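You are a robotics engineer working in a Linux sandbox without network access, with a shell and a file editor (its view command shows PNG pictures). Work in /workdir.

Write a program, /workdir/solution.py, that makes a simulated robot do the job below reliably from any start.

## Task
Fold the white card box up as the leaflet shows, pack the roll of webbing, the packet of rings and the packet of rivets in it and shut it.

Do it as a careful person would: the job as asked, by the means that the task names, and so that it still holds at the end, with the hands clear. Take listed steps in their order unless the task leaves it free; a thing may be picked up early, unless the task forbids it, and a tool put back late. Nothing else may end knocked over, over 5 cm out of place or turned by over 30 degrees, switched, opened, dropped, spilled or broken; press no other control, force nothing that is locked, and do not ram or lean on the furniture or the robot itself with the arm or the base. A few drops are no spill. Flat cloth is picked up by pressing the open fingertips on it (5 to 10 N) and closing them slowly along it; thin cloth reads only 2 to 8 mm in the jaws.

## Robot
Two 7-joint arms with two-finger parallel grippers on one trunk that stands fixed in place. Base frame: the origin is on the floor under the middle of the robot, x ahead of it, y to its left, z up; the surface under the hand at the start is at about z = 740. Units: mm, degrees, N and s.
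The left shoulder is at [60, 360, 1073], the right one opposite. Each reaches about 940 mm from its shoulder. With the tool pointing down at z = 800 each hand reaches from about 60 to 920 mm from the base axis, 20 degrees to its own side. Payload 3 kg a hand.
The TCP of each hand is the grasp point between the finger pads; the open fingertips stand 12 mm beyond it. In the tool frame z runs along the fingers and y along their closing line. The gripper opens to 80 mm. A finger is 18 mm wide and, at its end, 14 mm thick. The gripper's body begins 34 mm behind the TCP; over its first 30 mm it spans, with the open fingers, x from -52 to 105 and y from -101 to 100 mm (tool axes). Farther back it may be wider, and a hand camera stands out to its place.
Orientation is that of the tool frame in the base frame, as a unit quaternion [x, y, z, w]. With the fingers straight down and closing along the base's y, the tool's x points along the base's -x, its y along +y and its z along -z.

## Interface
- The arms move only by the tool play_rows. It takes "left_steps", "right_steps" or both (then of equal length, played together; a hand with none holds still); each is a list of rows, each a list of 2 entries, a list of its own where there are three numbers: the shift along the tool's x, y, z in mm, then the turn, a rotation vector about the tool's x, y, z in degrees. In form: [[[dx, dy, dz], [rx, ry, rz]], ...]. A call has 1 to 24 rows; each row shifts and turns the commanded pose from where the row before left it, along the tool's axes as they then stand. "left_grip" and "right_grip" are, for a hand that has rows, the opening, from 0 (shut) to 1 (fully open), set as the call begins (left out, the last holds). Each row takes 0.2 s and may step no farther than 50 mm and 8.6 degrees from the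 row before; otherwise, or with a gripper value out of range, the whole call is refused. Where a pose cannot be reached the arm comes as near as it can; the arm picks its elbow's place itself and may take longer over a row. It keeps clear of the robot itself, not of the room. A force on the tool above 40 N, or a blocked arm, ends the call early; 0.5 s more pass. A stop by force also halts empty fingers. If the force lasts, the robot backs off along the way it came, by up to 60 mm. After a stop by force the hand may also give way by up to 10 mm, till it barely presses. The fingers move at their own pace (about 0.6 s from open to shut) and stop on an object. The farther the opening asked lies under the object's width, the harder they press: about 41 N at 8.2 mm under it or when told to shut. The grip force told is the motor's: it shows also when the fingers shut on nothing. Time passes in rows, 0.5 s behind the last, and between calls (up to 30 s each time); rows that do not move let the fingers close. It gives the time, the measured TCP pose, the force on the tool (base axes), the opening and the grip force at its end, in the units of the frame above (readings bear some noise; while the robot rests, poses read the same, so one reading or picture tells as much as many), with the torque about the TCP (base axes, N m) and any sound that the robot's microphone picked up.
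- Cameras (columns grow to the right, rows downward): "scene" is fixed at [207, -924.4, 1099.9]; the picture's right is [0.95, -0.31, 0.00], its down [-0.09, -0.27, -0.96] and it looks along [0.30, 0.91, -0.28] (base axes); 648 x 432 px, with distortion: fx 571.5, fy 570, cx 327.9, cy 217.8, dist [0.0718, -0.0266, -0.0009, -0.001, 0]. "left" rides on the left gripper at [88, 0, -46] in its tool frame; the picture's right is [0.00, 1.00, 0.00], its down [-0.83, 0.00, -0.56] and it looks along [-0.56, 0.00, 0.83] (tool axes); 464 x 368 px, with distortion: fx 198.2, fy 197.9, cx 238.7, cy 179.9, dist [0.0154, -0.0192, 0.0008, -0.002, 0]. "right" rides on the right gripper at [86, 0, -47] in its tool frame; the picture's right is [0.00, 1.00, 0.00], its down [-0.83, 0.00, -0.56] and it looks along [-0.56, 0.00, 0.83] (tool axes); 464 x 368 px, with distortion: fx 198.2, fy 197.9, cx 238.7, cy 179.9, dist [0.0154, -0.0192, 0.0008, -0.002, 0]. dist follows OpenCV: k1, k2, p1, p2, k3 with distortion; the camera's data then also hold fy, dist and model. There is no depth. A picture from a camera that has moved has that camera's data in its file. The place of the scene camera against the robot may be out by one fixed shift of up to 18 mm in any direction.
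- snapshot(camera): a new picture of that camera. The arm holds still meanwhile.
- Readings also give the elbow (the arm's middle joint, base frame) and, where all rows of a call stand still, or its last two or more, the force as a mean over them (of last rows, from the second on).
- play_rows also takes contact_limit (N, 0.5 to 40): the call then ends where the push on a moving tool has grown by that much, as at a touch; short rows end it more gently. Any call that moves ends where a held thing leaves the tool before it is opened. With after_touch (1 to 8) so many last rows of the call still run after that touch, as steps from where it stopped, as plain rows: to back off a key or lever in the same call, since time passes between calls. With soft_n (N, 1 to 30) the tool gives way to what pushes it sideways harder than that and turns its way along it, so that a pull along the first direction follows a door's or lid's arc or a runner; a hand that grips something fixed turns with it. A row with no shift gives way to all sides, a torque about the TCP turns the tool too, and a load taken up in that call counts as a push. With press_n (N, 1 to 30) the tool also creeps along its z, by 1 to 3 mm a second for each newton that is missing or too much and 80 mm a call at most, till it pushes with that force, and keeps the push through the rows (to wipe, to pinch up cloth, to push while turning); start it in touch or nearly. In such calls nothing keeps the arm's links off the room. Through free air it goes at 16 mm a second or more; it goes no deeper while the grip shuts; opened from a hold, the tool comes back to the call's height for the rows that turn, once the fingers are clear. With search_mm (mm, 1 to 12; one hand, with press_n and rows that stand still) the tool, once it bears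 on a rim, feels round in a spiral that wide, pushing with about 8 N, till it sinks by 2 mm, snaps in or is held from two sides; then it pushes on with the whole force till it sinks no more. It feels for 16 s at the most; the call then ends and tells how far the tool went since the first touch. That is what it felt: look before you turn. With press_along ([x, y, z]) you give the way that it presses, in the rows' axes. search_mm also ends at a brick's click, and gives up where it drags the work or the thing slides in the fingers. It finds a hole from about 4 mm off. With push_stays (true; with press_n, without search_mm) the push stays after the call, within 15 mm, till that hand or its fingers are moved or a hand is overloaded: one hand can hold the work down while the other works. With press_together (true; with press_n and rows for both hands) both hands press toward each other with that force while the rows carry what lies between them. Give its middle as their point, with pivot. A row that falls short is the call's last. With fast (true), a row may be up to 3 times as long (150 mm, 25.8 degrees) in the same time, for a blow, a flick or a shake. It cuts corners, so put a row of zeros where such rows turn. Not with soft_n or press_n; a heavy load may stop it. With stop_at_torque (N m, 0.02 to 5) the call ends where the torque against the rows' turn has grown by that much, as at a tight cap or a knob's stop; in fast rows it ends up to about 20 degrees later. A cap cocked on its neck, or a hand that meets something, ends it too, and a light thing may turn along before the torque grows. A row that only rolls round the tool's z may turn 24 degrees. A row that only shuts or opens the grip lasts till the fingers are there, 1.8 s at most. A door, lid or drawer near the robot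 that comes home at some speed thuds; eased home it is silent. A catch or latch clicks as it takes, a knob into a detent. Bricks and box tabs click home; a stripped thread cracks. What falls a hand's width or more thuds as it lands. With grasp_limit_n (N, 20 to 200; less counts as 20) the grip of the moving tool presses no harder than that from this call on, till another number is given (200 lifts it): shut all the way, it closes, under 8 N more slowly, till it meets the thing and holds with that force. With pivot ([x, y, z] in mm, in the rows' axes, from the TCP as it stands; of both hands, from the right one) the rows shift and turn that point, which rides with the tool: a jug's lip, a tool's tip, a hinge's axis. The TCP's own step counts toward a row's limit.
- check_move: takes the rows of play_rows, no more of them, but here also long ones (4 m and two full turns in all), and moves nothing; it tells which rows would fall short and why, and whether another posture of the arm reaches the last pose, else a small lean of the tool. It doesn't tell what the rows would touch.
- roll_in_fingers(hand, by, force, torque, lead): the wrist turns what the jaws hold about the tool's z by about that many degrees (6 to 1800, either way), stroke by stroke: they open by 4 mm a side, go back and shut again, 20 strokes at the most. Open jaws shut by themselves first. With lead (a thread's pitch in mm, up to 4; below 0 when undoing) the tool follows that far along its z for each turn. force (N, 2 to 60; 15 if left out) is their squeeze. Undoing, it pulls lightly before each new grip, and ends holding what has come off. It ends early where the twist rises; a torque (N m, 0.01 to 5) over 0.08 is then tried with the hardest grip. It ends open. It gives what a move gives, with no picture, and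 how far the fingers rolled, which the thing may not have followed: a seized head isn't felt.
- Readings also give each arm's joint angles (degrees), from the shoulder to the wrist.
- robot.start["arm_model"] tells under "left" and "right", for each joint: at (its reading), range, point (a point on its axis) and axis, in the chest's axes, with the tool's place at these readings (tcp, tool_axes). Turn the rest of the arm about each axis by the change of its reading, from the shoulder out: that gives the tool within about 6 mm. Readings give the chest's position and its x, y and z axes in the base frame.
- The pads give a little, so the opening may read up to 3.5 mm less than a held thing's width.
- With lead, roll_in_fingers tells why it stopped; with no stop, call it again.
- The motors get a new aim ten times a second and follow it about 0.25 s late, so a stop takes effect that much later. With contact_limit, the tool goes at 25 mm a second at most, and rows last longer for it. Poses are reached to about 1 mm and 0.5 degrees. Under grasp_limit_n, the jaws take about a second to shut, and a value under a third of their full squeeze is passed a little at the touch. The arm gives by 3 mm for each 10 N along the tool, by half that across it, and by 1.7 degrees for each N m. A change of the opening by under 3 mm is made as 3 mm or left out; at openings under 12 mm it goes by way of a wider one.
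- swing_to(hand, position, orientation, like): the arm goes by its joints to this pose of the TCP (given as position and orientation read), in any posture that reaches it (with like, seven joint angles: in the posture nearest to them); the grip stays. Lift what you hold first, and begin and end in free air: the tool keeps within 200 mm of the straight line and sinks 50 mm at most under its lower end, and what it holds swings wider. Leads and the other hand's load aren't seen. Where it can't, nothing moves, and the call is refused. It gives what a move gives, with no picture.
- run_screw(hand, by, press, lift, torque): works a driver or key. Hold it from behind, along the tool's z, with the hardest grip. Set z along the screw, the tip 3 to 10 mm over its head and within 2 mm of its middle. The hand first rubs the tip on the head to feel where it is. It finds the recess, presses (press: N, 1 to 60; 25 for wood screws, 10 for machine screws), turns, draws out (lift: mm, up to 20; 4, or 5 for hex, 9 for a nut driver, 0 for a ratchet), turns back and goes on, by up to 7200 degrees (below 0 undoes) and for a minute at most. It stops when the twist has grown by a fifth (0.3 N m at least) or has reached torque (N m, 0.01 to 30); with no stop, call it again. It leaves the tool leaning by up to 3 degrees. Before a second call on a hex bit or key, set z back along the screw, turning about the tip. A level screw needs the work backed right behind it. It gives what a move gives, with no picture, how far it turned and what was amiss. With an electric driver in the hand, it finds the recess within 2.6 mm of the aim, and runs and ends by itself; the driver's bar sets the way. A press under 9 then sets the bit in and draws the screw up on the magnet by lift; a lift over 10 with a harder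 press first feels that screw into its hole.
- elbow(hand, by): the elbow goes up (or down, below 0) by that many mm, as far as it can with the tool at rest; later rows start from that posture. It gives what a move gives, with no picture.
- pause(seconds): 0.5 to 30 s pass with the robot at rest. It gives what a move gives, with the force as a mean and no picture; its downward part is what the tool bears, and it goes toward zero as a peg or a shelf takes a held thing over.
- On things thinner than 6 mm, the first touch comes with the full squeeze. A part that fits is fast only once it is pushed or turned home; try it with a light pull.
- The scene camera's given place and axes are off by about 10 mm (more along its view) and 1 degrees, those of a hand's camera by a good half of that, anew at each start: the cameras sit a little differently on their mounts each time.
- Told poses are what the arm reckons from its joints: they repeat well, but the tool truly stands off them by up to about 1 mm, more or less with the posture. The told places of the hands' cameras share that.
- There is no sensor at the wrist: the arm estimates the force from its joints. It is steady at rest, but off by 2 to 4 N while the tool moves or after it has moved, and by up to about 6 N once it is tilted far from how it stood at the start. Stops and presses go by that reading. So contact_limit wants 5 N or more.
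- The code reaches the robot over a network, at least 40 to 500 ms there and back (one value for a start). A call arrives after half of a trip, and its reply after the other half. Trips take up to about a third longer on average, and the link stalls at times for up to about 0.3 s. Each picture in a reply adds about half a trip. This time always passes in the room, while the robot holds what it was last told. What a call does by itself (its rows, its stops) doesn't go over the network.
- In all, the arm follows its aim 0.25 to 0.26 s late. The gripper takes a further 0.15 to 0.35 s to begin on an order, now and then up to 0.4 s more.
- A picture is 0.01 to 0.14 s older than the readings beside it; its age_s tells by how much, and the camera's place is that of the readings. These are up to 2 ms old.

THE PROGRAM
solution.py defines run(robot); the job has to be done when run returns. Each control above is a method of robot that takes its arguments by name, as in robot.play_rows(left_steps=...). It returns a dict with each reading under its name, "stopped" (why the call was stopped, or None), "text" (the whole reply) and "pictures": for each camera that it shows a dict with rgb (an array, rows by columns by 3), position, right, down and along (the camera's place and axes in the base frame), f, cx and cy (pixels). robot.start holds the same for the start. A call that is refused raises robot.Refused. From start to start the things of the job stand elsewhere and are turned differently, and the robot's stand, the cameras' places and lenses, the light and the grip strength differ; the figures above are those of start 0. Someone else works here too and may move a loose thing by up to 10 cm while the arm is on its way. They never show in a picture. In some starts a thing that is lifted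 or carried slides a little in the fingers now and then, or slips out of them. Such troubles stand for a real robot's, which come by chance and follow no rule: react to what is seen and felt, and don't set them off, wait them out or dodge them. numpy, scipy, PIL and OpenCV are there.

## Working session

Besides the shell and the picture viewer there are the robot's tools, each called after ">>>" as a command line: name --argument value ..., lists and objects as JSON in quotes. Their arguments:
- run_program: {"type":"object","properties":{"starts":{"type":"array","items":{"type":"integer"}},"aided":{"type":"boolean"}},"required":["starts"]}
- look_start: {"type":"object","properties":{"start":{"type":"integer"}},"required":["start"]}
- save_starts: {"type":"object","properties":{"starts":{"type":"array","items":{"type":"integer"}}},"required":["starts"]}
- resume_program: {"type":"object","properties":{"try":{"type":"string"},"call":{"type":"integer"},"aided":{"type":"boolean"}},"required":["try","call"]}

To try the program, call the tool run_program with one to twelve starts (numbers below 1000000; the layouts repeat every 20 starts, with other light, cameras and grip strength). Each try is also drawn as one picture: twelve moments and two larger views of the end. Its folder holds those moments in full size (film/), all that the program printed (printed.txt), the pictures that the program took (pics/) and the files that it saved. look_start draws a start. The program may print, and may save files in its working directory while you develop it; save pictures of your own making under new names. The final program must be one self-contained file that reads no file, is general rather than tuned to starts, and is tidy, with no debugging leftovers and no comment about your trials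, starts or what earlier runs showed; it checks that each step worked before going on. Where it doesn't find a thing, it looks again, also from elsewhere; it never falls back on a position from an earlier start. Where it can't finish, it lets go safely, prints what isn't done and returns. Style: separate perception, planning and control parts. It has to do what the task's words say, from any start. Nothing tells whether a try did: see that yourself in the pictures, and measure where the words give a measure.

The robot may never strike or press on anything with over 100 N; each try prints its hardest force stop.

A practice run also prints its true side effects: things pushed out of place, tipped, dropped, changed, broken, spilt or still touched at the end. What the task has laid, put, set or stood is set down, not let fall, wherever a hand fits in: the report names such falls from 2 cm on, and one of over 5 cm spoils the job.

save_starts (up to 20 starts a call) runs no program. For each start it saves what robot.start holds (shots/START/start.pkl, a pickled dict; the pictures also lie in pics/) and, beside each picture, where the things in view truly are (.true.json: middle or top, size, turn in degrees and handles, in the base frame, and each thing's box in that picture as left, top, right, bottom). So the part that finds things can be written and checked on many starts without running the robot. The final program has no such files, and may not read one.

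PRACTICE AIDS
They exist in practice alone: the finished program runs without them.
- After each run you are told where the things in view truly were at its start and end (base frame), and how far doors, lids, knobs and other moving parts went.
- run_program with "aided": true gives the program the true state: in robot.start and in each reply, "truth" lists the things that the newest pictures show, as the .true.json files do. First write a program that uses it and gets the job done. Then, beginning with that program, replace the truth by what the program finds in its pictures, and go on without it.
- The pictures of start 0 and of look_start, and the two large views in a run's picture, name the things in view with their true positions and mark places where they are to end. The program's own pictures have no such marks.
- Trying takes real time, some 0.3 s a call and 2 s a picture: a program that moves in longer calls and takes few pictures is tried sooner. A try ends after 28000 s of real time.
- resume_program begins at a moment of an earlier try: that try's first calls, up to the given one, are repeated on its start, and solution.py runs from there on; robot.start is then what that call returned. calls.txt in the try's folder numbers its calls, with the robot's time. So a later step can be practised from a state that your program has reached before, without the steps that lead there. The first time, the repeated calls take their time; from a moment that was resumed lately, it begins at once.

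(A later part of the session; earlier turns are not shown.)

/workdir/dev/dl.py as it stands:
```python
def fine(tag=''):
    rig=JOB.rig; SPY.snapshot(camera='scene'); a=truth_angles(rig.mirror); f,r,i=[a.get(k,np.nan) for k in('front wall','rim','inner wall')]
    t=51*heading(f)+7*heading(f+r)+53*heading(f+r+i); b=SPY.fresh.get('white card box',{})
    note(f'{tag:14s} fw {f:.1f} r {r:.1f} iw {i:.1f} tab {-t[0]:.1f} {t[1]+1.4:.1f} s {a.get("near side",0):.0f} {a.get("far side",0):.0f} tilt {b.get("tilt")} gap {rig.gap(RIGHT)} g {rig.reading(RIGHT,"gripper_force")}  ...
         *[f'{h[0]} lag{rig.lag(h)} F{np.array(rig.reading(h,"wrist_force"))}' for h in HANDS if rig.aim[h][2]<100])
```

View /workdir/view/a.png

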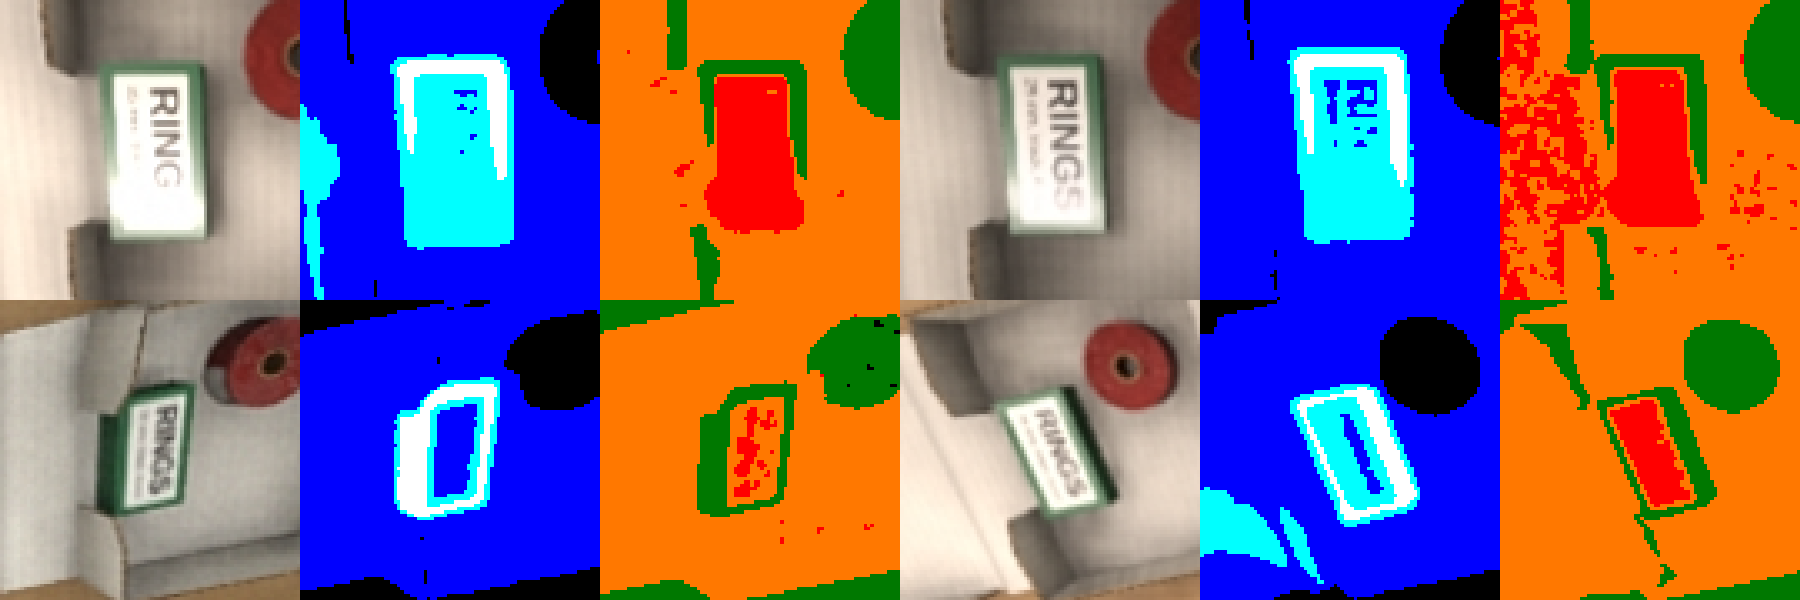

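```bash
cd /workdir && ls -la src dev && wc -l src/*.py && cat dev/build.sh
```

```text
dev:
total 168
drwxr-xr-x  2 agent agent 4096 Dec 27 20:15 .
drwxr-xr-x 10 agent agent 4096 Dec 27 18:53 ..
-rw-r--r--  1 agent agent  518 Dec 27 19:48 build.sh
-rw-r--r--  1 agent agent  735 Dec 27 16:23 cam.py
-rw-r--r--  1 agent agent 1503 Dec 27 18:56 colstat.py
-rw-r--r--  1 agent agent  462 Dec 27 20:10 d1.py
-rw-r--r--  1 agent agent  170 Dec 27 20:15 d2.py
-rw-r--r--  1 agent agent   43 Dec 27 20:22 d3.py
-rw-r--r--  1 agent agent  609 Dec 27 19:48 dl.py
-rw-r--r--  1 agent agent  665 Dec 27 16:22 e1.py
-rw-r--r--  1 agent agent 2007 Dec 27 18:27 e10.py
-rw-r--r--  1 agent agent  762 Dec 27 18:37 e11.py
-rw-r--r--  1 agent agent 2769 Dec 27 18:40 e12.py
-rw-r--r--  1 agent agent  251 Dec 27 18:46 e13.py
-rw-r--r--  1 agent agent 1194 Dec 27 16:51 e2.py
-rw-r--r--  1 agent agent 1273 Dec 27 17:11 e3.py
-rw-r--r--  1 agent agent 1449 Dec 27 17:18 e4.py
-rw-r--r--  1 agent agent 1122 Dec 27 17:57 e5.py
-rw-r--r--  1 agent agent  451 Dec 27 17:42 e6.py
-rw-r--r--  1 agent agent 1661 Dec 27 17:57 e7.py
-rw-r--r--  1 agent agent  645 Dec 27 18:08 e8.py
-rw-r--r--  1 agent agent 1354 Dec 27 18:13 e9.py
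-rw-r--r--  1 agent agent 1107 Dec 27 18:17 e9a.py
-rw-r--r--  1 agent agent 3495 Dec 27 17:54 geo.py
-rw-r--r--  1 agent agent 4782 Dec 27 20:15 harness.py
-rw-r--r--  1 agent agent  133 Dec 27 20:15 lg.sh
-rw-r--r--  1 agent agent 3483 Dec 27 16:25 lib0.py
-rw-r--r--  1 agent agent 5513 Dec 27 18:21 lib1.py
-rwxr-xr-x  1 agent agent   93 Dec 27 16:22 mk.sh
-rw-r--r--  1 agent agent 3629 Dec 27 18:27 ops.py
-rw-r--r--  1 agent agent 2408 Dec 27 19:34 pt.py
-rw-r--r--  1 agent agent 1081 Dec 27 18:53 s1.py
-rw-r--r--  1 agent agent  382 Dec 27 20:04 sub.py
-rw-r--r--  1 agent agent  835 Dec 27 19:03 t1.py
-rw-r--r--  1 agent agent 1755 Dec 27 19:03 t2.py
-rw-r--r--  1 agent agent 1034 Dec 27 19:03 t3.py
-rw-r--r--  1 agent agent 1291 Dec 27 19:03 t4.py
-rw-r--r--  1 agent agent  976 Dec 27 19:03 t5.py
-rw-r--r--  1 agent agent 1143 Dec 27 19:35 t6.py
-rw-r--r--  1 agent agent  674 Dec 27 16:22 vw.py

src:
total 100
drwxr-xr-x  2 agent agent  4096 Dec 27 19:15 .
drwxr-xr-x 10 agent agent  4096 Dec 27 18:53 ..
-rw-r--r--  1 agent agent  4229 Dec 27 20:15 a_base.py
-rw-r--r--  1 agent agent  4922 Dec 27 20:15 b_model.py
-rw-r--r--  1 agent agent 18126 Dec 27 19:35 c_percept.py
-rw-r--r--  1 agent agent 20608 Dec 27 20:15 d_plan.py
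-rw-r--r--  1 agent agent  8572 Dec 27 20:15 e_control.py
-rw-r--r--  1 agent agent 20183 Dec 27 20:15 f_job.py
  139 src/a_base.py
  127 src/b_model.py
  365 src/c_percept.py
  432 src/d_plan.py
  201 src/e_control.py
  452 src/f_job.py
 1716 total
#!/bin/bash
# build.sh [driver.py [checkpoint.pkl]]
cd /workdir; cat src/[a-f]_*.py > solution.py
if [ -n "$1" ]; then cat dev/harness.py dev/dl.py >> solution.py
 if [ -n "$2" ]; then python3 - "$2" >> solution.py <<'P'
import sys,pickle,zlib,base64,re
c=pickle.load(open(sys.argv[1],'rb')); c['n']=int(re.findall(r'c(\d+)\.pkl',sys.argv[1])[0])
print('STATE=',base64.b64encode(zlib.compress(pickle.dumps(c))))
P
 fi
 cat dev/$1 >> solution.py
else cat src/g_*.py >> solution.py; fi
python3 -m py_compile solution.py
```

```bash
cd /workdir && cat src/a_base.py src/b_model.py
```

```text
"""Fold a card mailer box, pack three things in it and shut it.

Everything is reckoned in the work frame: the base frame with z counted from the table, mirrored
when needed so that the lid lies on the side of the hand called LEFT.  A hand's pose is the vector
[x, y, z, turn, lean_x, lean_y]: the TCP, the bearing of the tool's x (the camera's side) and the
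lean of the hand's back.  Units are mm, degrees and N.
"""
import re
from dataclasses import dataclass, field, replace

import cv2
import numpy as np
from scipy import ndimage
from scipy.optimize import least_squares
from scipy.spatial.transform import Rotation

# ======================================================================================
# Geometry
# ======================================================================================

LEFT, RIGHT = "left", "right"
HANDS = (LEFT, RIGHT)
TABLE_Z = 740.0
TIP = np.array([0.0, 0.0, 12.0])
FINGER_WIDTH, FINGER_THICKNESS, WIDE_OPEN = 18.0, 14.0, 80.0
SHOULDER = {LEFT: np.array([60.0, 360.0]), RIGHT: np.array([60.0, -360.0])}
LEAST_TURN = {LEFT: -80.0, RIGHT: 80.0}


def sin(degrees):
    return np.sin(np.radians(degrees))


def cos(degrees):
    return np.cos(np.radians(degrees))


def heading(degrees):
    return np.array([cos(degrees), sin(degrees)])


def bearing(vector):
    return np.degrees(np.arctan2(vector[1], vector[0]))


def unit(vector):
    return np.asarray(vector, float) / np.linalg.norm(vector)


def wrap(degrees, period=360.0):
    return (degrees + period / 2) % period - period / 2


def rotation(vector):
    return Rotation.from_rotvec(np.radians(vector)).as_matrix()


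def attitude(pose):
    """The tool's axes, as columns, at a pose."""
    turn, lean_x, lean_y = pose[3:]
    return rotation([-lean_y, lean_x, 0]) @ rotation([0, 0, turn - 180]) @ np.diag([-1.0, 1, -1])


def tool_point(pose, point=TIP):
    return pose[:3] + attitude(pose) @ point


def shifted(pose, shift):
    return pose + np.r_[shift, 0, 0, 0]


def at_height(pose, z):
    return np.r_[pose[:2], z, pose[3:]]


def densify(ways, mm, degrees):
    """Cut ways of equal length, each beginning where its hand stands, into short steps that keep pace."""
    moments = np.swapaxes(ways, 0, 1)
    poses = []
    for start, step in zip(moments, np.diff(moments, axis=0)):
        size = max(np.linalg.norm(step[:, :3], axis=1).max() / mm, 1.05 * np.linalg.norm(step[:, 3:], axis=1).max() / degrees)
        count = max(1, int(np.ceil(size - 1e-6)))
        poses += [start + step * k / count for k in range(1, count + 1)]
    return np.swapaxes(poses, 0, 1)


def other(hand):
    return LEFT if hand == RIGHT else RIGHT


def turn_for(hand, direction):
    """The wrist turn that gives this bearing within the hand's range."""
    return LEAST_TURN[hand] + (direction - LEAST_TURN[hand]) % 360


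@dataclass(frozen=True)
class Frame:
    """A place on or over the table and a turn about the vertical."""
    x: float = 0.0
    y: float = 0.0
    yaw: float = 0.0
    z: float = 0.0

    @property
    def origin(self):
        return np.array([self.x, self.y, self.z])

    @property
    def axes(self):
        return rotation([0, 0, self.yaw])

    def to_work(self, points):
        points = np.asarray(points, float)
        n = points.shape[-1]
        return points @ self.axes[:n, :n].T + self.origin[:n]

    def to_local(self, points):
        points = np.asarray(points, float)
        n = points.shape[-1]
        return (points - self.origin[:n]) @ self.axes[:n, :n]

    def carry(self, inner):
        """A frame that is given within this one, in work coordinates."""
        x, y, z = self.to_work(inner.origin)
        return Frame(x, y, self.yaw + inner.yaw, z)

    def pose(self, place, turn, lean=(0, 0), point=TIP):
        """The hand's pose that puts a point of the tool at a place, all given in this frame."""
        pose = np.r_[0, 0, 0, turn + self.yaw, self.axes[:2, :2] @ np.asarray(lean, float)]
        pose[:3] = self.to_work(place) - attitude(pose) @ np.asarray(point, float)
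        return pose


class Trouble(Exception):
    """A step did not go as planned; it may be tried again after a new look."""


class GiveUp(Exception):
    """The job cannot be finished."""


# ======================================================================================
# The box and the things to pack
# ======================================================================================
# The box's own frame has its origin under the middle of the base and y toward the lid; +x is the
# side far from the robot.  A crease's angle is 0 while flat and 90 in the finished box.

CARD = 2.8
FAR, NEAR = 1, -1
WALL_DEPTH, RIM_DEPTH, INNER_DEPTH, LID_DEPTH, TUCK_DEPTH = 51.0, 7.0, 50.0, 163.0, 42.5
SIDE_HINGE, EAR_HINGE, WING_HINGE = 91.5, 83.2, 87.0
FRONT_HINGE, BACK_HINGE = -86.6, 86.6
RIM_HINGE = FRONT_HINGE - WALL_DEPTH
INNER_HINGE = RIM_HINGE - RIM_DEPTH
LID_HINGE = BACK_HINGE + WALL_DEPTH
FLAP_HINGE = LID_HINGE + LID_DEPTH
WALL_TOP = 54.0


def part(sign, name):
    return ("far " if sign == FAR else "near ") + name


@dataclass(frozen=True)
class Panel:
    parent: str
    hinge: tuple
    axis: tuple
    outline: list


def cut_pattern():
    def whole(half):
        return half + [(-x, y) for x, y in reversed(half)]

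    def strip(parent, hinge, end, root_width, end_width):
        return Panel(parent, (0, hinge), (np.sign(end - hinge), 0), whole([(root_width, hinge), (end_width, end)]))

    panels = {
        "base": strip("", FRONT_HINGE, BACK_HINGE, SIDE_HINGE, SIDE_HINGE),
        "front wall": strip("base", FRONT_HINGE, RIM_HINGE, 93, 93),
        "rim": strip("front wall", RIM_HINGE, INNER_HINGE, 90, 90),
        "inner wall": strip("rim", INNER_HINGE, INNER_HINGE - INNER_DEPTH, 88.3, 85.8),
        "back wall": strip("base", BACK_HINGE, LID_HINGE, 92, 92),
        "lid": strip("back wall", LID_HINGE, FLAP_HINGE, WING_HINGE, WING_HINGE),
        "flap": strip("lid", FLAP_HINGE, FLAP_HINGE + TUCK_DEPTH, 81.5, 70.2),
    }
    for sign in (FAR, NEAR):
        side = part(sign, "side")
        for name, parent, hinge, axis, outline in (
            ("side", "base", (sign * SIDE_HINGE, 0), (0, -sign),
             [(SIDE_HINGE, -83.2), (142.6, -83.2), (142.6, 83.2), (SIDE_HINGE, 83.2)]),
            ("front ear", side, (0, -EAR_HINGE), (-1, 0),
             [(94, -144.3), (131, -144.3), (140.6, -124.6), (140.6, -83.2), (94, -83.2)]),
            ("back ear", side, (0, EAR_HINGE), (1, 0),
             [(94, 83.2), (140.6, 83.2), (140.6, 120.4), (131, 140.6), (94, 140.6)]),
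            ("wing", "lid", (sign * WING_HINGE, 0), (0, -sign),
             [(87, 143.4), (104, 150), (118, 167.4), (129.6, 191.4), (129.6, 276.4), (87, 293.4)]),
            ("tab", "inner wall", (0, 0), (1, 0), [(33, -197.5), (67, -197.5), (67, -194.6), (33, -194.6)]),
        ):
            panels[part(sign, name)] = Panel(parent, hinge, axis, [(sign * x, y) for x, y in outline])
    return panels


PANELS = cut_pattern()


@dataclass(frozen=True)
class Box:
    """Where the box lies and how far each crease is folded."""
    frame: Frame
    angles: dict = field(default_factory=dict)

    def angle(self, name):
        return self.angles.get(name, 0.0)

    def bent(self, angles):
        return Box(self.frame, {**self.angles, **angles})

    def placements(self):
        """For each panel the turn and shift that take flat-card points into the work frame."""
        placed = {"": (self.frame.axes, self.frame.origin)}
        for name, panel in PANELS.items():
            turn, shift = placed[panel.parent]
            if self.angle(name):
                fold = rotation(np.r_[panel.axis, 0] * self.angle(name))
                hinge = np.r_[panel.hinge, CARD / 2]
                turn, shift = turn @ fold, turn @ (hinge - fold @ hinge) + shift
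            placed[name] = turn, shift
        return placed

    def slabs(self):
        """For each panel the corners of its two faces."""
        placed = self.placements()
        return {name: np.array([[(x, y, z) for x, y in panel.outline] for z in (0, CARD)]) @ placed[name][0].T
                + placed[name][1] for name, panel in PANELS.items()}


@dataclass(frozen=True)
class Goods:
    """A thing to pack: its size, its colour against the table's wood and its berth in the box."""
    name: str
    length: float
    width: float
    height: float
    round: bool
    hue: tuple
    berth: Frame

    @property
    def radius(self):
        return np.linalg.norm(self.corners()[:, :2], axis=1).max()

    def corners(self):
        if self.round:
            ring = [(self.length / 2 * cos(a), self.width / 2 * sin(a)) for a in range(0, 360, 15)]
        else:
            ring = [(a * self.length / 2, b * self.width / 2) for a, b in ((1, 1), (-1, 1), (-1, -1), (1, -1))]
        return np.array([(x, y, z) for z in (0, self.height) for x, y in ring])


GOODS = (
    Goods("roll of webbing", 52, 52, 20, True, (0.65, 0.26), Frame(-40, -17)),
    Goods("packet of rings", 80, 46, 20, False, (-0.6, 0.0), Frame(0, 52)),
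    Goods("packet of rivets", 62, 40, 20, False, (0.08, -0.83), Frame(38, -22)),
)
```

```bash
cd /workdir && cat src/c_percept.py
```

```text
# ======================================================================================
# Perception
# ======================================================================================

USUAL_WOOD = np.array([0.23, -0.33, 4.7])
CARD_HUE = np.array([-0.2, 0.3])


class View:
    """A hand camera's picture, freed of lens distortion, with the camera placed in the work frame.

    `mount` holds the camera's shift (mm) and turn (degrees) against its told place, in its own
    axes, and how far bright things bloom in its pictures (pixels).
    """

    def __init__(self, picture, hand_pose, gap, mirror, mount):
        flip = np.array([1.0, mirror, 1.0])
        self.told_place = (np.asarray(picture["position"]) - [0, 0, TABLE_Z]) * flip
        self.told_axes = np.array([picture[k] for k in ("right", "down", "along")]).T * flip[:, None]
        self.mount = mount
        self.focus = np.array([picture["f"], picture.get("fy", picture["f"])])
        self.centre = np.array([picture["cx"], picture["cy"]])
        lens = np.array([[self.focus[0], 0, self.centre[0]], [0, self.focus[1], self.centre[1]], [0, 0, 1]])
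        self.shape = picture["rgb"].shape[:2]
        maps = cv2.initUndistortRectifyMap(lens, np.asarray(picture.get("dist", np.zeros(5)), float), None, lens,
                                           self.shape[::-1], cv2.CV_32FC1)
        self.rgb = cv2.remap(picture["rgb"].astype(np.float32), *maps, cv2.INTER_CUBIC).clip(0, 255)
        inside = cv2.remap(np.ones(self.shape, np.uint8), *maps, cv2.INTER_NEAREST)
        inside = cv2.erode(inside, np.ones((7, 7), np.uint8), borderValue=0)
        self.usable = (inside > 0) & ~self._own_hand(hand_pose, gap)
        self._colours()

    def _own_hand(self, pose, gap):
        half = gap / 2
        pieces = [[(x, s * y, z) for x in (-10, 10) for y, z in ((half - 2, 13), (half + 15, 13), (half - 2, -34), (half + 29, -34))]
                  for s in (-1, 1)]
        pieces.append([(x, y, -34) for x in (-30, 33) for y in (-100, 100)])
        mask = np.zeros(self.shape, np.uint8)
        for piece in pieces:
            pixels = self.project(pose[:3] + np.array(piece) @ attitude(pose).T)
            cv2.fillConvexPoly(mask, cv2.convexHull(pixels.round().astype(np.int32)), 1)
        return cv2.dilate(mask, np.ones((31, 31), np.uint8)) > 0

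    def _colours(self):
        """Hue and brightness against the table's wood, which takes out the camera's colour cast."""
        red, green, blue = np.log(cv2.GaussianBlur(self.rgb, (0, 0), 0.7) + 4).transpose(2, 0, 1)
        colour = np.dstack([red - green, blue - green, green])
        woody = self.usable & (abs(colour[..., 0] - 0.25) < 0.15) & (abs(colour[..., 1] + 0.38) < 0.17) & (green > 3.8)
        colour -= np.median(colour[woody], axis=0) if woody.sum() > 1000 else USUAL_WOOD
        self.hue, self.light = colour[..., :2], colour[..., 2]
        toward_card = self.hue @ CARD_HUE / (CARD_HUE @ CARD_HUE)
        off_line = np.linalg.norm(self.hue - toward_card.clip(0, 1.3)[..., None] * CARD_HUE, axis=2)
        self.card = toward_card.clip(0, 1) * (off_line < 0.15) * (self.light > -0.45)
        self.wood = (np.linalg.norm(self.hue / [0.09, 0.14], axis=2) < 1) & (self.light > -0.9)

    def mirror(self):
        self.told_place = self.told_place * [1, -1, 1]
        self.told_axes = self.told_axes * [[1], [-1], [1]]

    def camera(self, mount=None):
        mount = self.mount if mount is None else mount
        return self.told_place + self.told_axes @ mount[:3], self.told_axes @ rotation(mount[3:6])

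    def project(self, points, mount=None):
        place, axes = self.camera(mount)
        local = (np.asarray(points, float) - place) @ axes
        return local[..., :2] / np.maximum(local[..., 2:], 5.0) * self.focus + self.centre

    def rays(self, pixels):
        return np.c_[(np.asarray(pixels, float) - self.centre) / self.focus, np.ones(len(pixels))] @ self.camera()[1].T

    def on_plane(self, pixels, z):
        place, rays = self.camera()[0], self.rays(pixels)
        return place + rays * ((z - place[2]) / np.minimum(rays[:, 2], -0.05))[:, None]

    def cover(self, slabs):
        """Which pixels the given convex slabs hide."""
        mask = np.zeros(self.shape, np.uint8)
        for corners in slabs:
            pixels = self.project(corners.reshape(-1, 3)).clip(-2e4, 2e4)
            cv2.fillConvexPoly(mask, cv2.convexHull((pixels * 16).round().astype(np.int32)), 1, shift=4)
        return mask


def sample(image, pixels, order=1):
    return ndimage.map_coordinates(image, [pixels[..., 1], pixels[..., 0]], order=order,
                                   output=np.float32 if order else None)


def edge_points(outline, spacing=5.0):
    """Points along the edges of a panel's two faces, and the edges' directions there."""
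    points, tangents = [], []
    corners = np.array(outline, float)
    for a, b in zip(corners, np.roll(corners, -1, axis=0)):
        length = np.linalg.norm(b - a)
        for along in np.arange(3.0, length - 2.0, spacing):
            for z in (0.0, CARD):
                points.append([*(a + (b - a) * along / length), z])
                tangents.append([*(b - a) / length, 0.0])
    return np.array(points), np.array(tangents)


EDGES = {name: edge_points(panel.outline) for name, panel in PANELS.items()}
EDGE_PANEL = np.concatenate([[name] * len(points) for name, (points, _) in EDGES.items()])


def bounding_planes(name):
    """The outward normals and offsets of a flat panel's surfaces, and which are white: cut edges are brown."""
    corners = np.array(PANELS[name].outline, float)
    middles = (corners + np.roll(corners, -1, axis=0)) / 2
    normals = np.array([unit(side[::-1] * [1, -1]) for side in middles - corners])
    normals *= np.sign(((middles - corners.mean(axis=0)) * normals).sum(axis=1))[:, None]
    creased = [any(cv2.pointPolygonTest(np.float32(panel.outline), tuple(middle), True) > -0.3
                   for neighbour, panel in PANELS.items() if neighbour != name and "tab" not in neighbour) for middle in middles]
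    return (np.vstack([np.c_[normals, np.zeros(len(normals))], [0, 0, -1], [0, 0, 1]]),
            np.r_[(middles * normals).sum(axis=1), 0, CARD], np.array(creased + [True, True]))


PLANES = {name: bounding_planes(name) for name in PANELS}


def shows_white(view, box, pixels):
    """Whether the rays through these pixels meet a white surface of the box first."""
    place, rays, placed = view.camera()[0], view.rays(pixels), box.placements()
    nearest, white = np.full(len(rays), np.inf), np.zeros(len(rays), bool)
    for name, (normals, offsets, colours) in PLANES.items():
        turn, shift = placed[name]
        normals = normals @ turn.T
        slope = normals @ rays.T + 1e-12
        reach = (offsets + normals @ (shift - place))[:, None] / slope
        entries = np.where(slope < 0, reach, -np.inf)
        entry = entries.max(axis=0)
        hit = (entry < np.where(slope > 0, reach, np.inf).min(axis=0)) & (entry < nearest)
        nearest[hit], white[hit] = entry[hit], colours[entries[:, hit].argmax(axis=0)]
    return white


def placed_edges(box):
    placed = box.placements()
    points = np.vstack([EDGES[name][0] @ placed[name][0].T + placed[name][1] for name in PANELS])
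    tangents = np.vstack([EDGES[name][1] @ placed[name][0].T for name in PANELS])
    return points, tangents


@dataclass
class Matches:
    """Points of the box's outline in a view, and where the picture has that outline."""
    view: View
    index: np.ndarray
    normals: np.ndarray
    found: np.ndarray
    expected: int

    def errors(self, points, mount):
        return ((self.view.project(points[self.index], mount) - self.found) * self.normals).sum(axis=1) + mount[6]


def match_outline(view, box, reach, panels=PANELS):
    """Look, within `reach` pixels, for the places where the white of these panels should end."""
    index = np.flatnonzero(np.isin(EDGE_PANEL, list(panels)))
    points, tangents = (values[index] for values in placed_edges(box))
    pixels = view.project(points)
    along = view.project(points + tangents) - pixels
    size = np.linalg.norm(along, axis=1)
    normals = along[:, ::-1] * [1, -1] / np.maximum(size, 1e-6)[:, None]
    white = np.array([shows_white(view, box, pixels + distance * normals) for distance in (-2.2, -1.2, -0.3, 0.3, 1.2, 2.2)])
    backward = white[3]
    normals[backward] *= -1
    white[:, backward] = white[::-1, backward]
    keep = white[:3].all(axis=0) & ~white[3:5].any(axis=0) & (size > 0.15)
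    for distance in (-reach, reach):
        keep &= sample(view.usable, pixels + distance * normals, 0)
    index, pixels, normals = index[keep], pixels[keep], normals[keep]

    steps = np.arange(-reach - 1.0, reach + 1.01, 0.5)
    profile = sample(view.rgb[..., 2], pixels[:, None] + steps[:, None] * normals[:, None])
    drop = profile[:, :-3] - profile[:, 3:]
    best = drop[:, 1:-1].argmax(axis=1) + 1
    rows = np.arange(len(index))
    before, peak, after = (drop[rows, best + k] for k in (-1, 0, 1))
    offset = steps[best] + 0.75 + 0.25 * (after - before) / np.maximum(2 * peak - before - after, 1e-3)
    good = (peak > 0.14 * profile[rows, best]) & (peak >= before) & (peak >= after)
    good &= sample(view.card, pixels + (offset - 2.5)[:, None] * normals) > 0.4
    found = pixels + offset[:, None] * normals
    return Matches(view, index[good], normals[good], found[good], len(index))


def fit_box(views, box, creases=(), panels=PANELS, mounts=(), reaches=(6, 3, 2)):
    """Fit the box's place, the named creases and the given camera mounts to its outline.

    The mounts are changed in place.  Gives the box and the share of its outline that agrees.
    """
    def unpack(values):
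        fitted = Box(Frame(*values[:3]), {**box.angles, **dict(zip(creases, values[3:]))})
        return fitted, {id(m): v for m, v in zip(mounts, values[3 + len(creases):].reshape(-1, 7))}

    def errors(values):
        fitted, trial = unpack(values)
        points = placed_edges(fitted)[0]
        return np.concatenate([m.errors(points, trial.get(id(m.view.mount), m.view.mount)) for m in matches])

    values = np.r_[box.frame.x, box.frame.y, box.frame.yaw, [box.angle(c) for c in creases], np.ravel(mounts)]
    prior = np.r_[values[:3 + len(creases)], np.zeros(7 * len(mounts))]
    spread = np.r_[20, 20, 10, [10] * len(creases), [6, 6, 6, 0.6, 0.6, 0.6, 0.3] * len(mounts)]
    for reach in reaches:
        matches = [match_outline(view, unpack(values)[0], reach, panels) for view in views]
        if sum(len(m.index) for m in matches) < 20:
            return box, 0.0

        def cost(trial, scale=reach / 4):
            error = errors(trial)
            return np.r_[np.sign(error) * scale * np.sqrt(np.log1p((error / scale) ** 2)), (trial - prior) / spread]

        values = least_squares(cost, values, x_scale=spread, max_nfev=12).x
        for mount in mounts:
            mount[:] = unpack(values)[1][id(mount)]
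    return unpack(values)[0], float((abs(errors(values)) < 1.0).sum() / sum(m.expected for m in matches))


class TableMap:
    """The table from above in square cells: where card, bare wood and other things were seen."""
    CELL = 4.0
    LOW, HIGH = np.array([60.0, -800.0]), np.array([1160.0, 800.0])

    def __init__(self, views):
        xs, ys = (np.arange(a, b, self.CELL) for a, b in zip(self.LOW, self.HIGH))
        self.points = np.stack(np.meshgrid(xs, ys, [0.0], indexing="ij"), axis=-1)[:, :, 0]
        seen, card = np.zeros((2, len(xs), len(ys)), np.float32)
        self.wood = np.zeros(seen.shape, bool)
        for view in views:
            pixels = view.project(self.points)
            usable = sample(view.usable, pixels, 0)
            seen += usable
            card += usable * sample(view.card, pixels)
            self.wood |= usable & sample(view.wood, pixels, 0)
        self.seen = seen > 0
        self.card = card / np.maximum(seen, 1)

    def cells(self, points):
        """Columns and rows, as OpenCV counts them, of points on the table."""
        return ((np.asarray(points)[..., :2] - self.LOW) / self.CELL)[..., ::-1]

    def footprint(self, bodies):
        mask = np.zeros(self.wood.shape, np.uint8)
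        for corners in bodies:
            cells = self.cells(np.reshape(corners, (-1, np.shape(corners)[-1])))
            cv2.fillConvexPoly(mask, cv2.convexHull((cells * 16).round().astype(np.int32)), 1, shift=4)
        return mask > 0


def find_box(views, angles=None, yaws=range(0, 360, 4)):
    """Search the whole table for the box; its place is then good to about a centimetre."""
    table = TableMap(views)
    half = 90
    evidence = np.pad((table.card - 0.5) * table.seen, half).astype(np.float32)
    best = (-np.inf, None)
    for yaw in yaws:
        shape = np.zeros((2 * half + 1, 2 * half + 1), np.uint8)
        for corners in Box(Frame(0, 0, yaw), angles or {}).slabs().values():
            cells = corners.reshape(-1, 3)[:, 1::-1] / table.CELL + half
            cv2.fillConvexPoly(shape, cv2.convexHull(cells.round().astype(np.int32)), 1)
        rim = cv2.dilate(shape, np.ones((9, 9), np.uint8)) - shape
        score = cv2.matchTemplate(evidence, (shape / shape.sum() - rim / rim.sum()).astype(np.float32), cv2.TM_CCORR)
        cell = np.unravel_index(score.argmax(), score.shape)
        best = max(best, (score[cell], Frame(*table.points[cell][:2], wrap(yaw))), key=lambda pair: pair[0])
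    return Box(best[1], angles or {}) if best[0] > 0.5 else None


def family(names):
    """The named panels and all that hang on them."""
    found = list(names)
    for name, panel in PANELS.items():
        if panel.parent in found and name not in found:
            found.append(name)
    return found


def best_guess(view, box, guesses):
    """The box with that set of crease angles which best explains both the white area and the cut edges."""
    evidence = (view.card - 0.5) * view.usable

    def score(bent):
        edges = match_outline(view, bent, 2, family(guesses[0]))
        return (evidence * view.cover(bent.slabs().values())).sum() + 3 * len(edges.index) - edges.expected

    return max((box.bent(guess) for guess in guesses), key=score)


def track_box(view, box, unknowns):
    """Follow the box from where it was last known.  Each unknown is a list of guesses at some creases' angles."""
    changed = list({name: None for guesses in unknowns for name in guesses[0]})
    steady = [name for name in PANELS if name not in family(changed)]
    fitted, agreed = fit_box([view], box, panels=steady, reaches=(10, 5, 3))
    if agreed < 0.5:
        found = find_box([view], box.angles, box.frame.yaw + np.arange(-48, 49, 4))
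        if found:
            fitted, agreed = fit_box([view], found, panels=steady, reaches=(14, 8, 5, 3))
    if agreed < 0.5:
        raise Trouble("the box is not to be seen")
    for guesses in unknowns:
        fitted = best_guess(view, fitted, guesses)
    return fit_box([view], fitted, creases=changed, reaches=(4, 2))[0]


@dataclass(frozen=True)
class Sighting:
    """One of the goods as it lies: `goods` has the size it shows that way up."""
    goods: Goods
    frame: Frame
    misfit: float

    def corners(self):
        return self.frame.to_work(self.goods.corners())


def ways_up(goods):
    on_edge = replace(goods, width=goods.height, height=goods.width, round=False)
    return (goods, on_edge) if goods.round else (goods, on_edge, replace(on_edge, length=goods.width, height=goods.length))


def coloured_patches(view, goods):
    """Whole patches of the thing's colour, each together with the white label on it."""
    hue = np.array(goods.hue)
    strength = view.hue @ hue / (hue @ hue)
    off_hue = np.linalg.norm(view.hue - strength[..., None] * hue, axis=2)
    greenish = hue[0] < 0
    colour = (strength > (0.55 if greenish else 0.3)) & (off_hue < 0.3) & (view.light > (-1.0 if greenish else -1.8))
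    mask = colour.copy()
    if not goods.round:
        _, labels, stats, _ = cv2.connectedComponentsWithStats((view.card > 0.45).astype(np.uint8), connectivity=4)
        label_size = 1.4 * goods.length * view.focus[0] / (view.camera()[0][2] - goods.height)
        mask |= (stats[:, 2:4].max(axis=1) < label_size)[labels]
    mask = cv2.morphologyEx((mask & view.usable).astype(np.uint8), cv2.MORPH_CLOSE, np.ones((5, 5), np.uint8))
    border = cv2.dilate((~view.usable).astype(np.uint8), np.ones((3, 3), np.uint8)) > 0
    count, labels, stats, _ = cv2.connectedComponentsWithStats(mask)
    for label in np.flatnonzero((stats[:, 4] > 60) & (stats[:, 4] < 25000)):
        patch = labels == label
        if (patch & border).sum() <= 3 and colour[patch].mean() > 0.06:
            yield patch


def find_goods(view, goods, floor=0.0):
    """The patch of the thing's colour that has its shape, or None."""
    directions = np.array([(cos(a), sin(a)) for a in range(0, 360, 10)])
    best = None
    for patch in coloured_patches(view, goods):
        hull = cv2.convexHull(np.argwhere(patch)[:, ::-1].astype(np.float32))[:, 0]
        outline = view.on_plane(hull, floor + goods.height)[:, :2]
        if not 0.6 * goods.length < np.linalg.norm(np.ptp(outline, axis=0)) < 3 * goods.length:
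            continue
        reach = (hull @ directions.T).max(axis=0)
        scale = np.linalg.norm(view.camera()[0] - np.r_[outline.mean(axis=0), floor]) / view.focus[0]
        for rank, shape in enumerate(ways_up(goods)):
            def errors(values):
                corners = Frame(*values[:3]).to_work(shape.corners()) + [0, 0, floor]
                return np.r_[(view.project(corners) @ directions.T).max(axis=0) + values[3] - reach, values[3]]

            for yaw in (0,) if shape.round else (0, 60, 120):
                fit = least_squares(errors, [*outline.mean(axis=0), yaw, 0], loss="soft_l1", max_nfev=20)
                misfit = np.sqrt(np.mean(fit.fun ** 2)) * scale + (0.8 if rank else 0.0)
                if misfit < 1.5 + scale and (best is None or misfit < best.misfit):
                    best = Sighting(shape, Frame(*fit.x[:3]), misfit)
    return best
```

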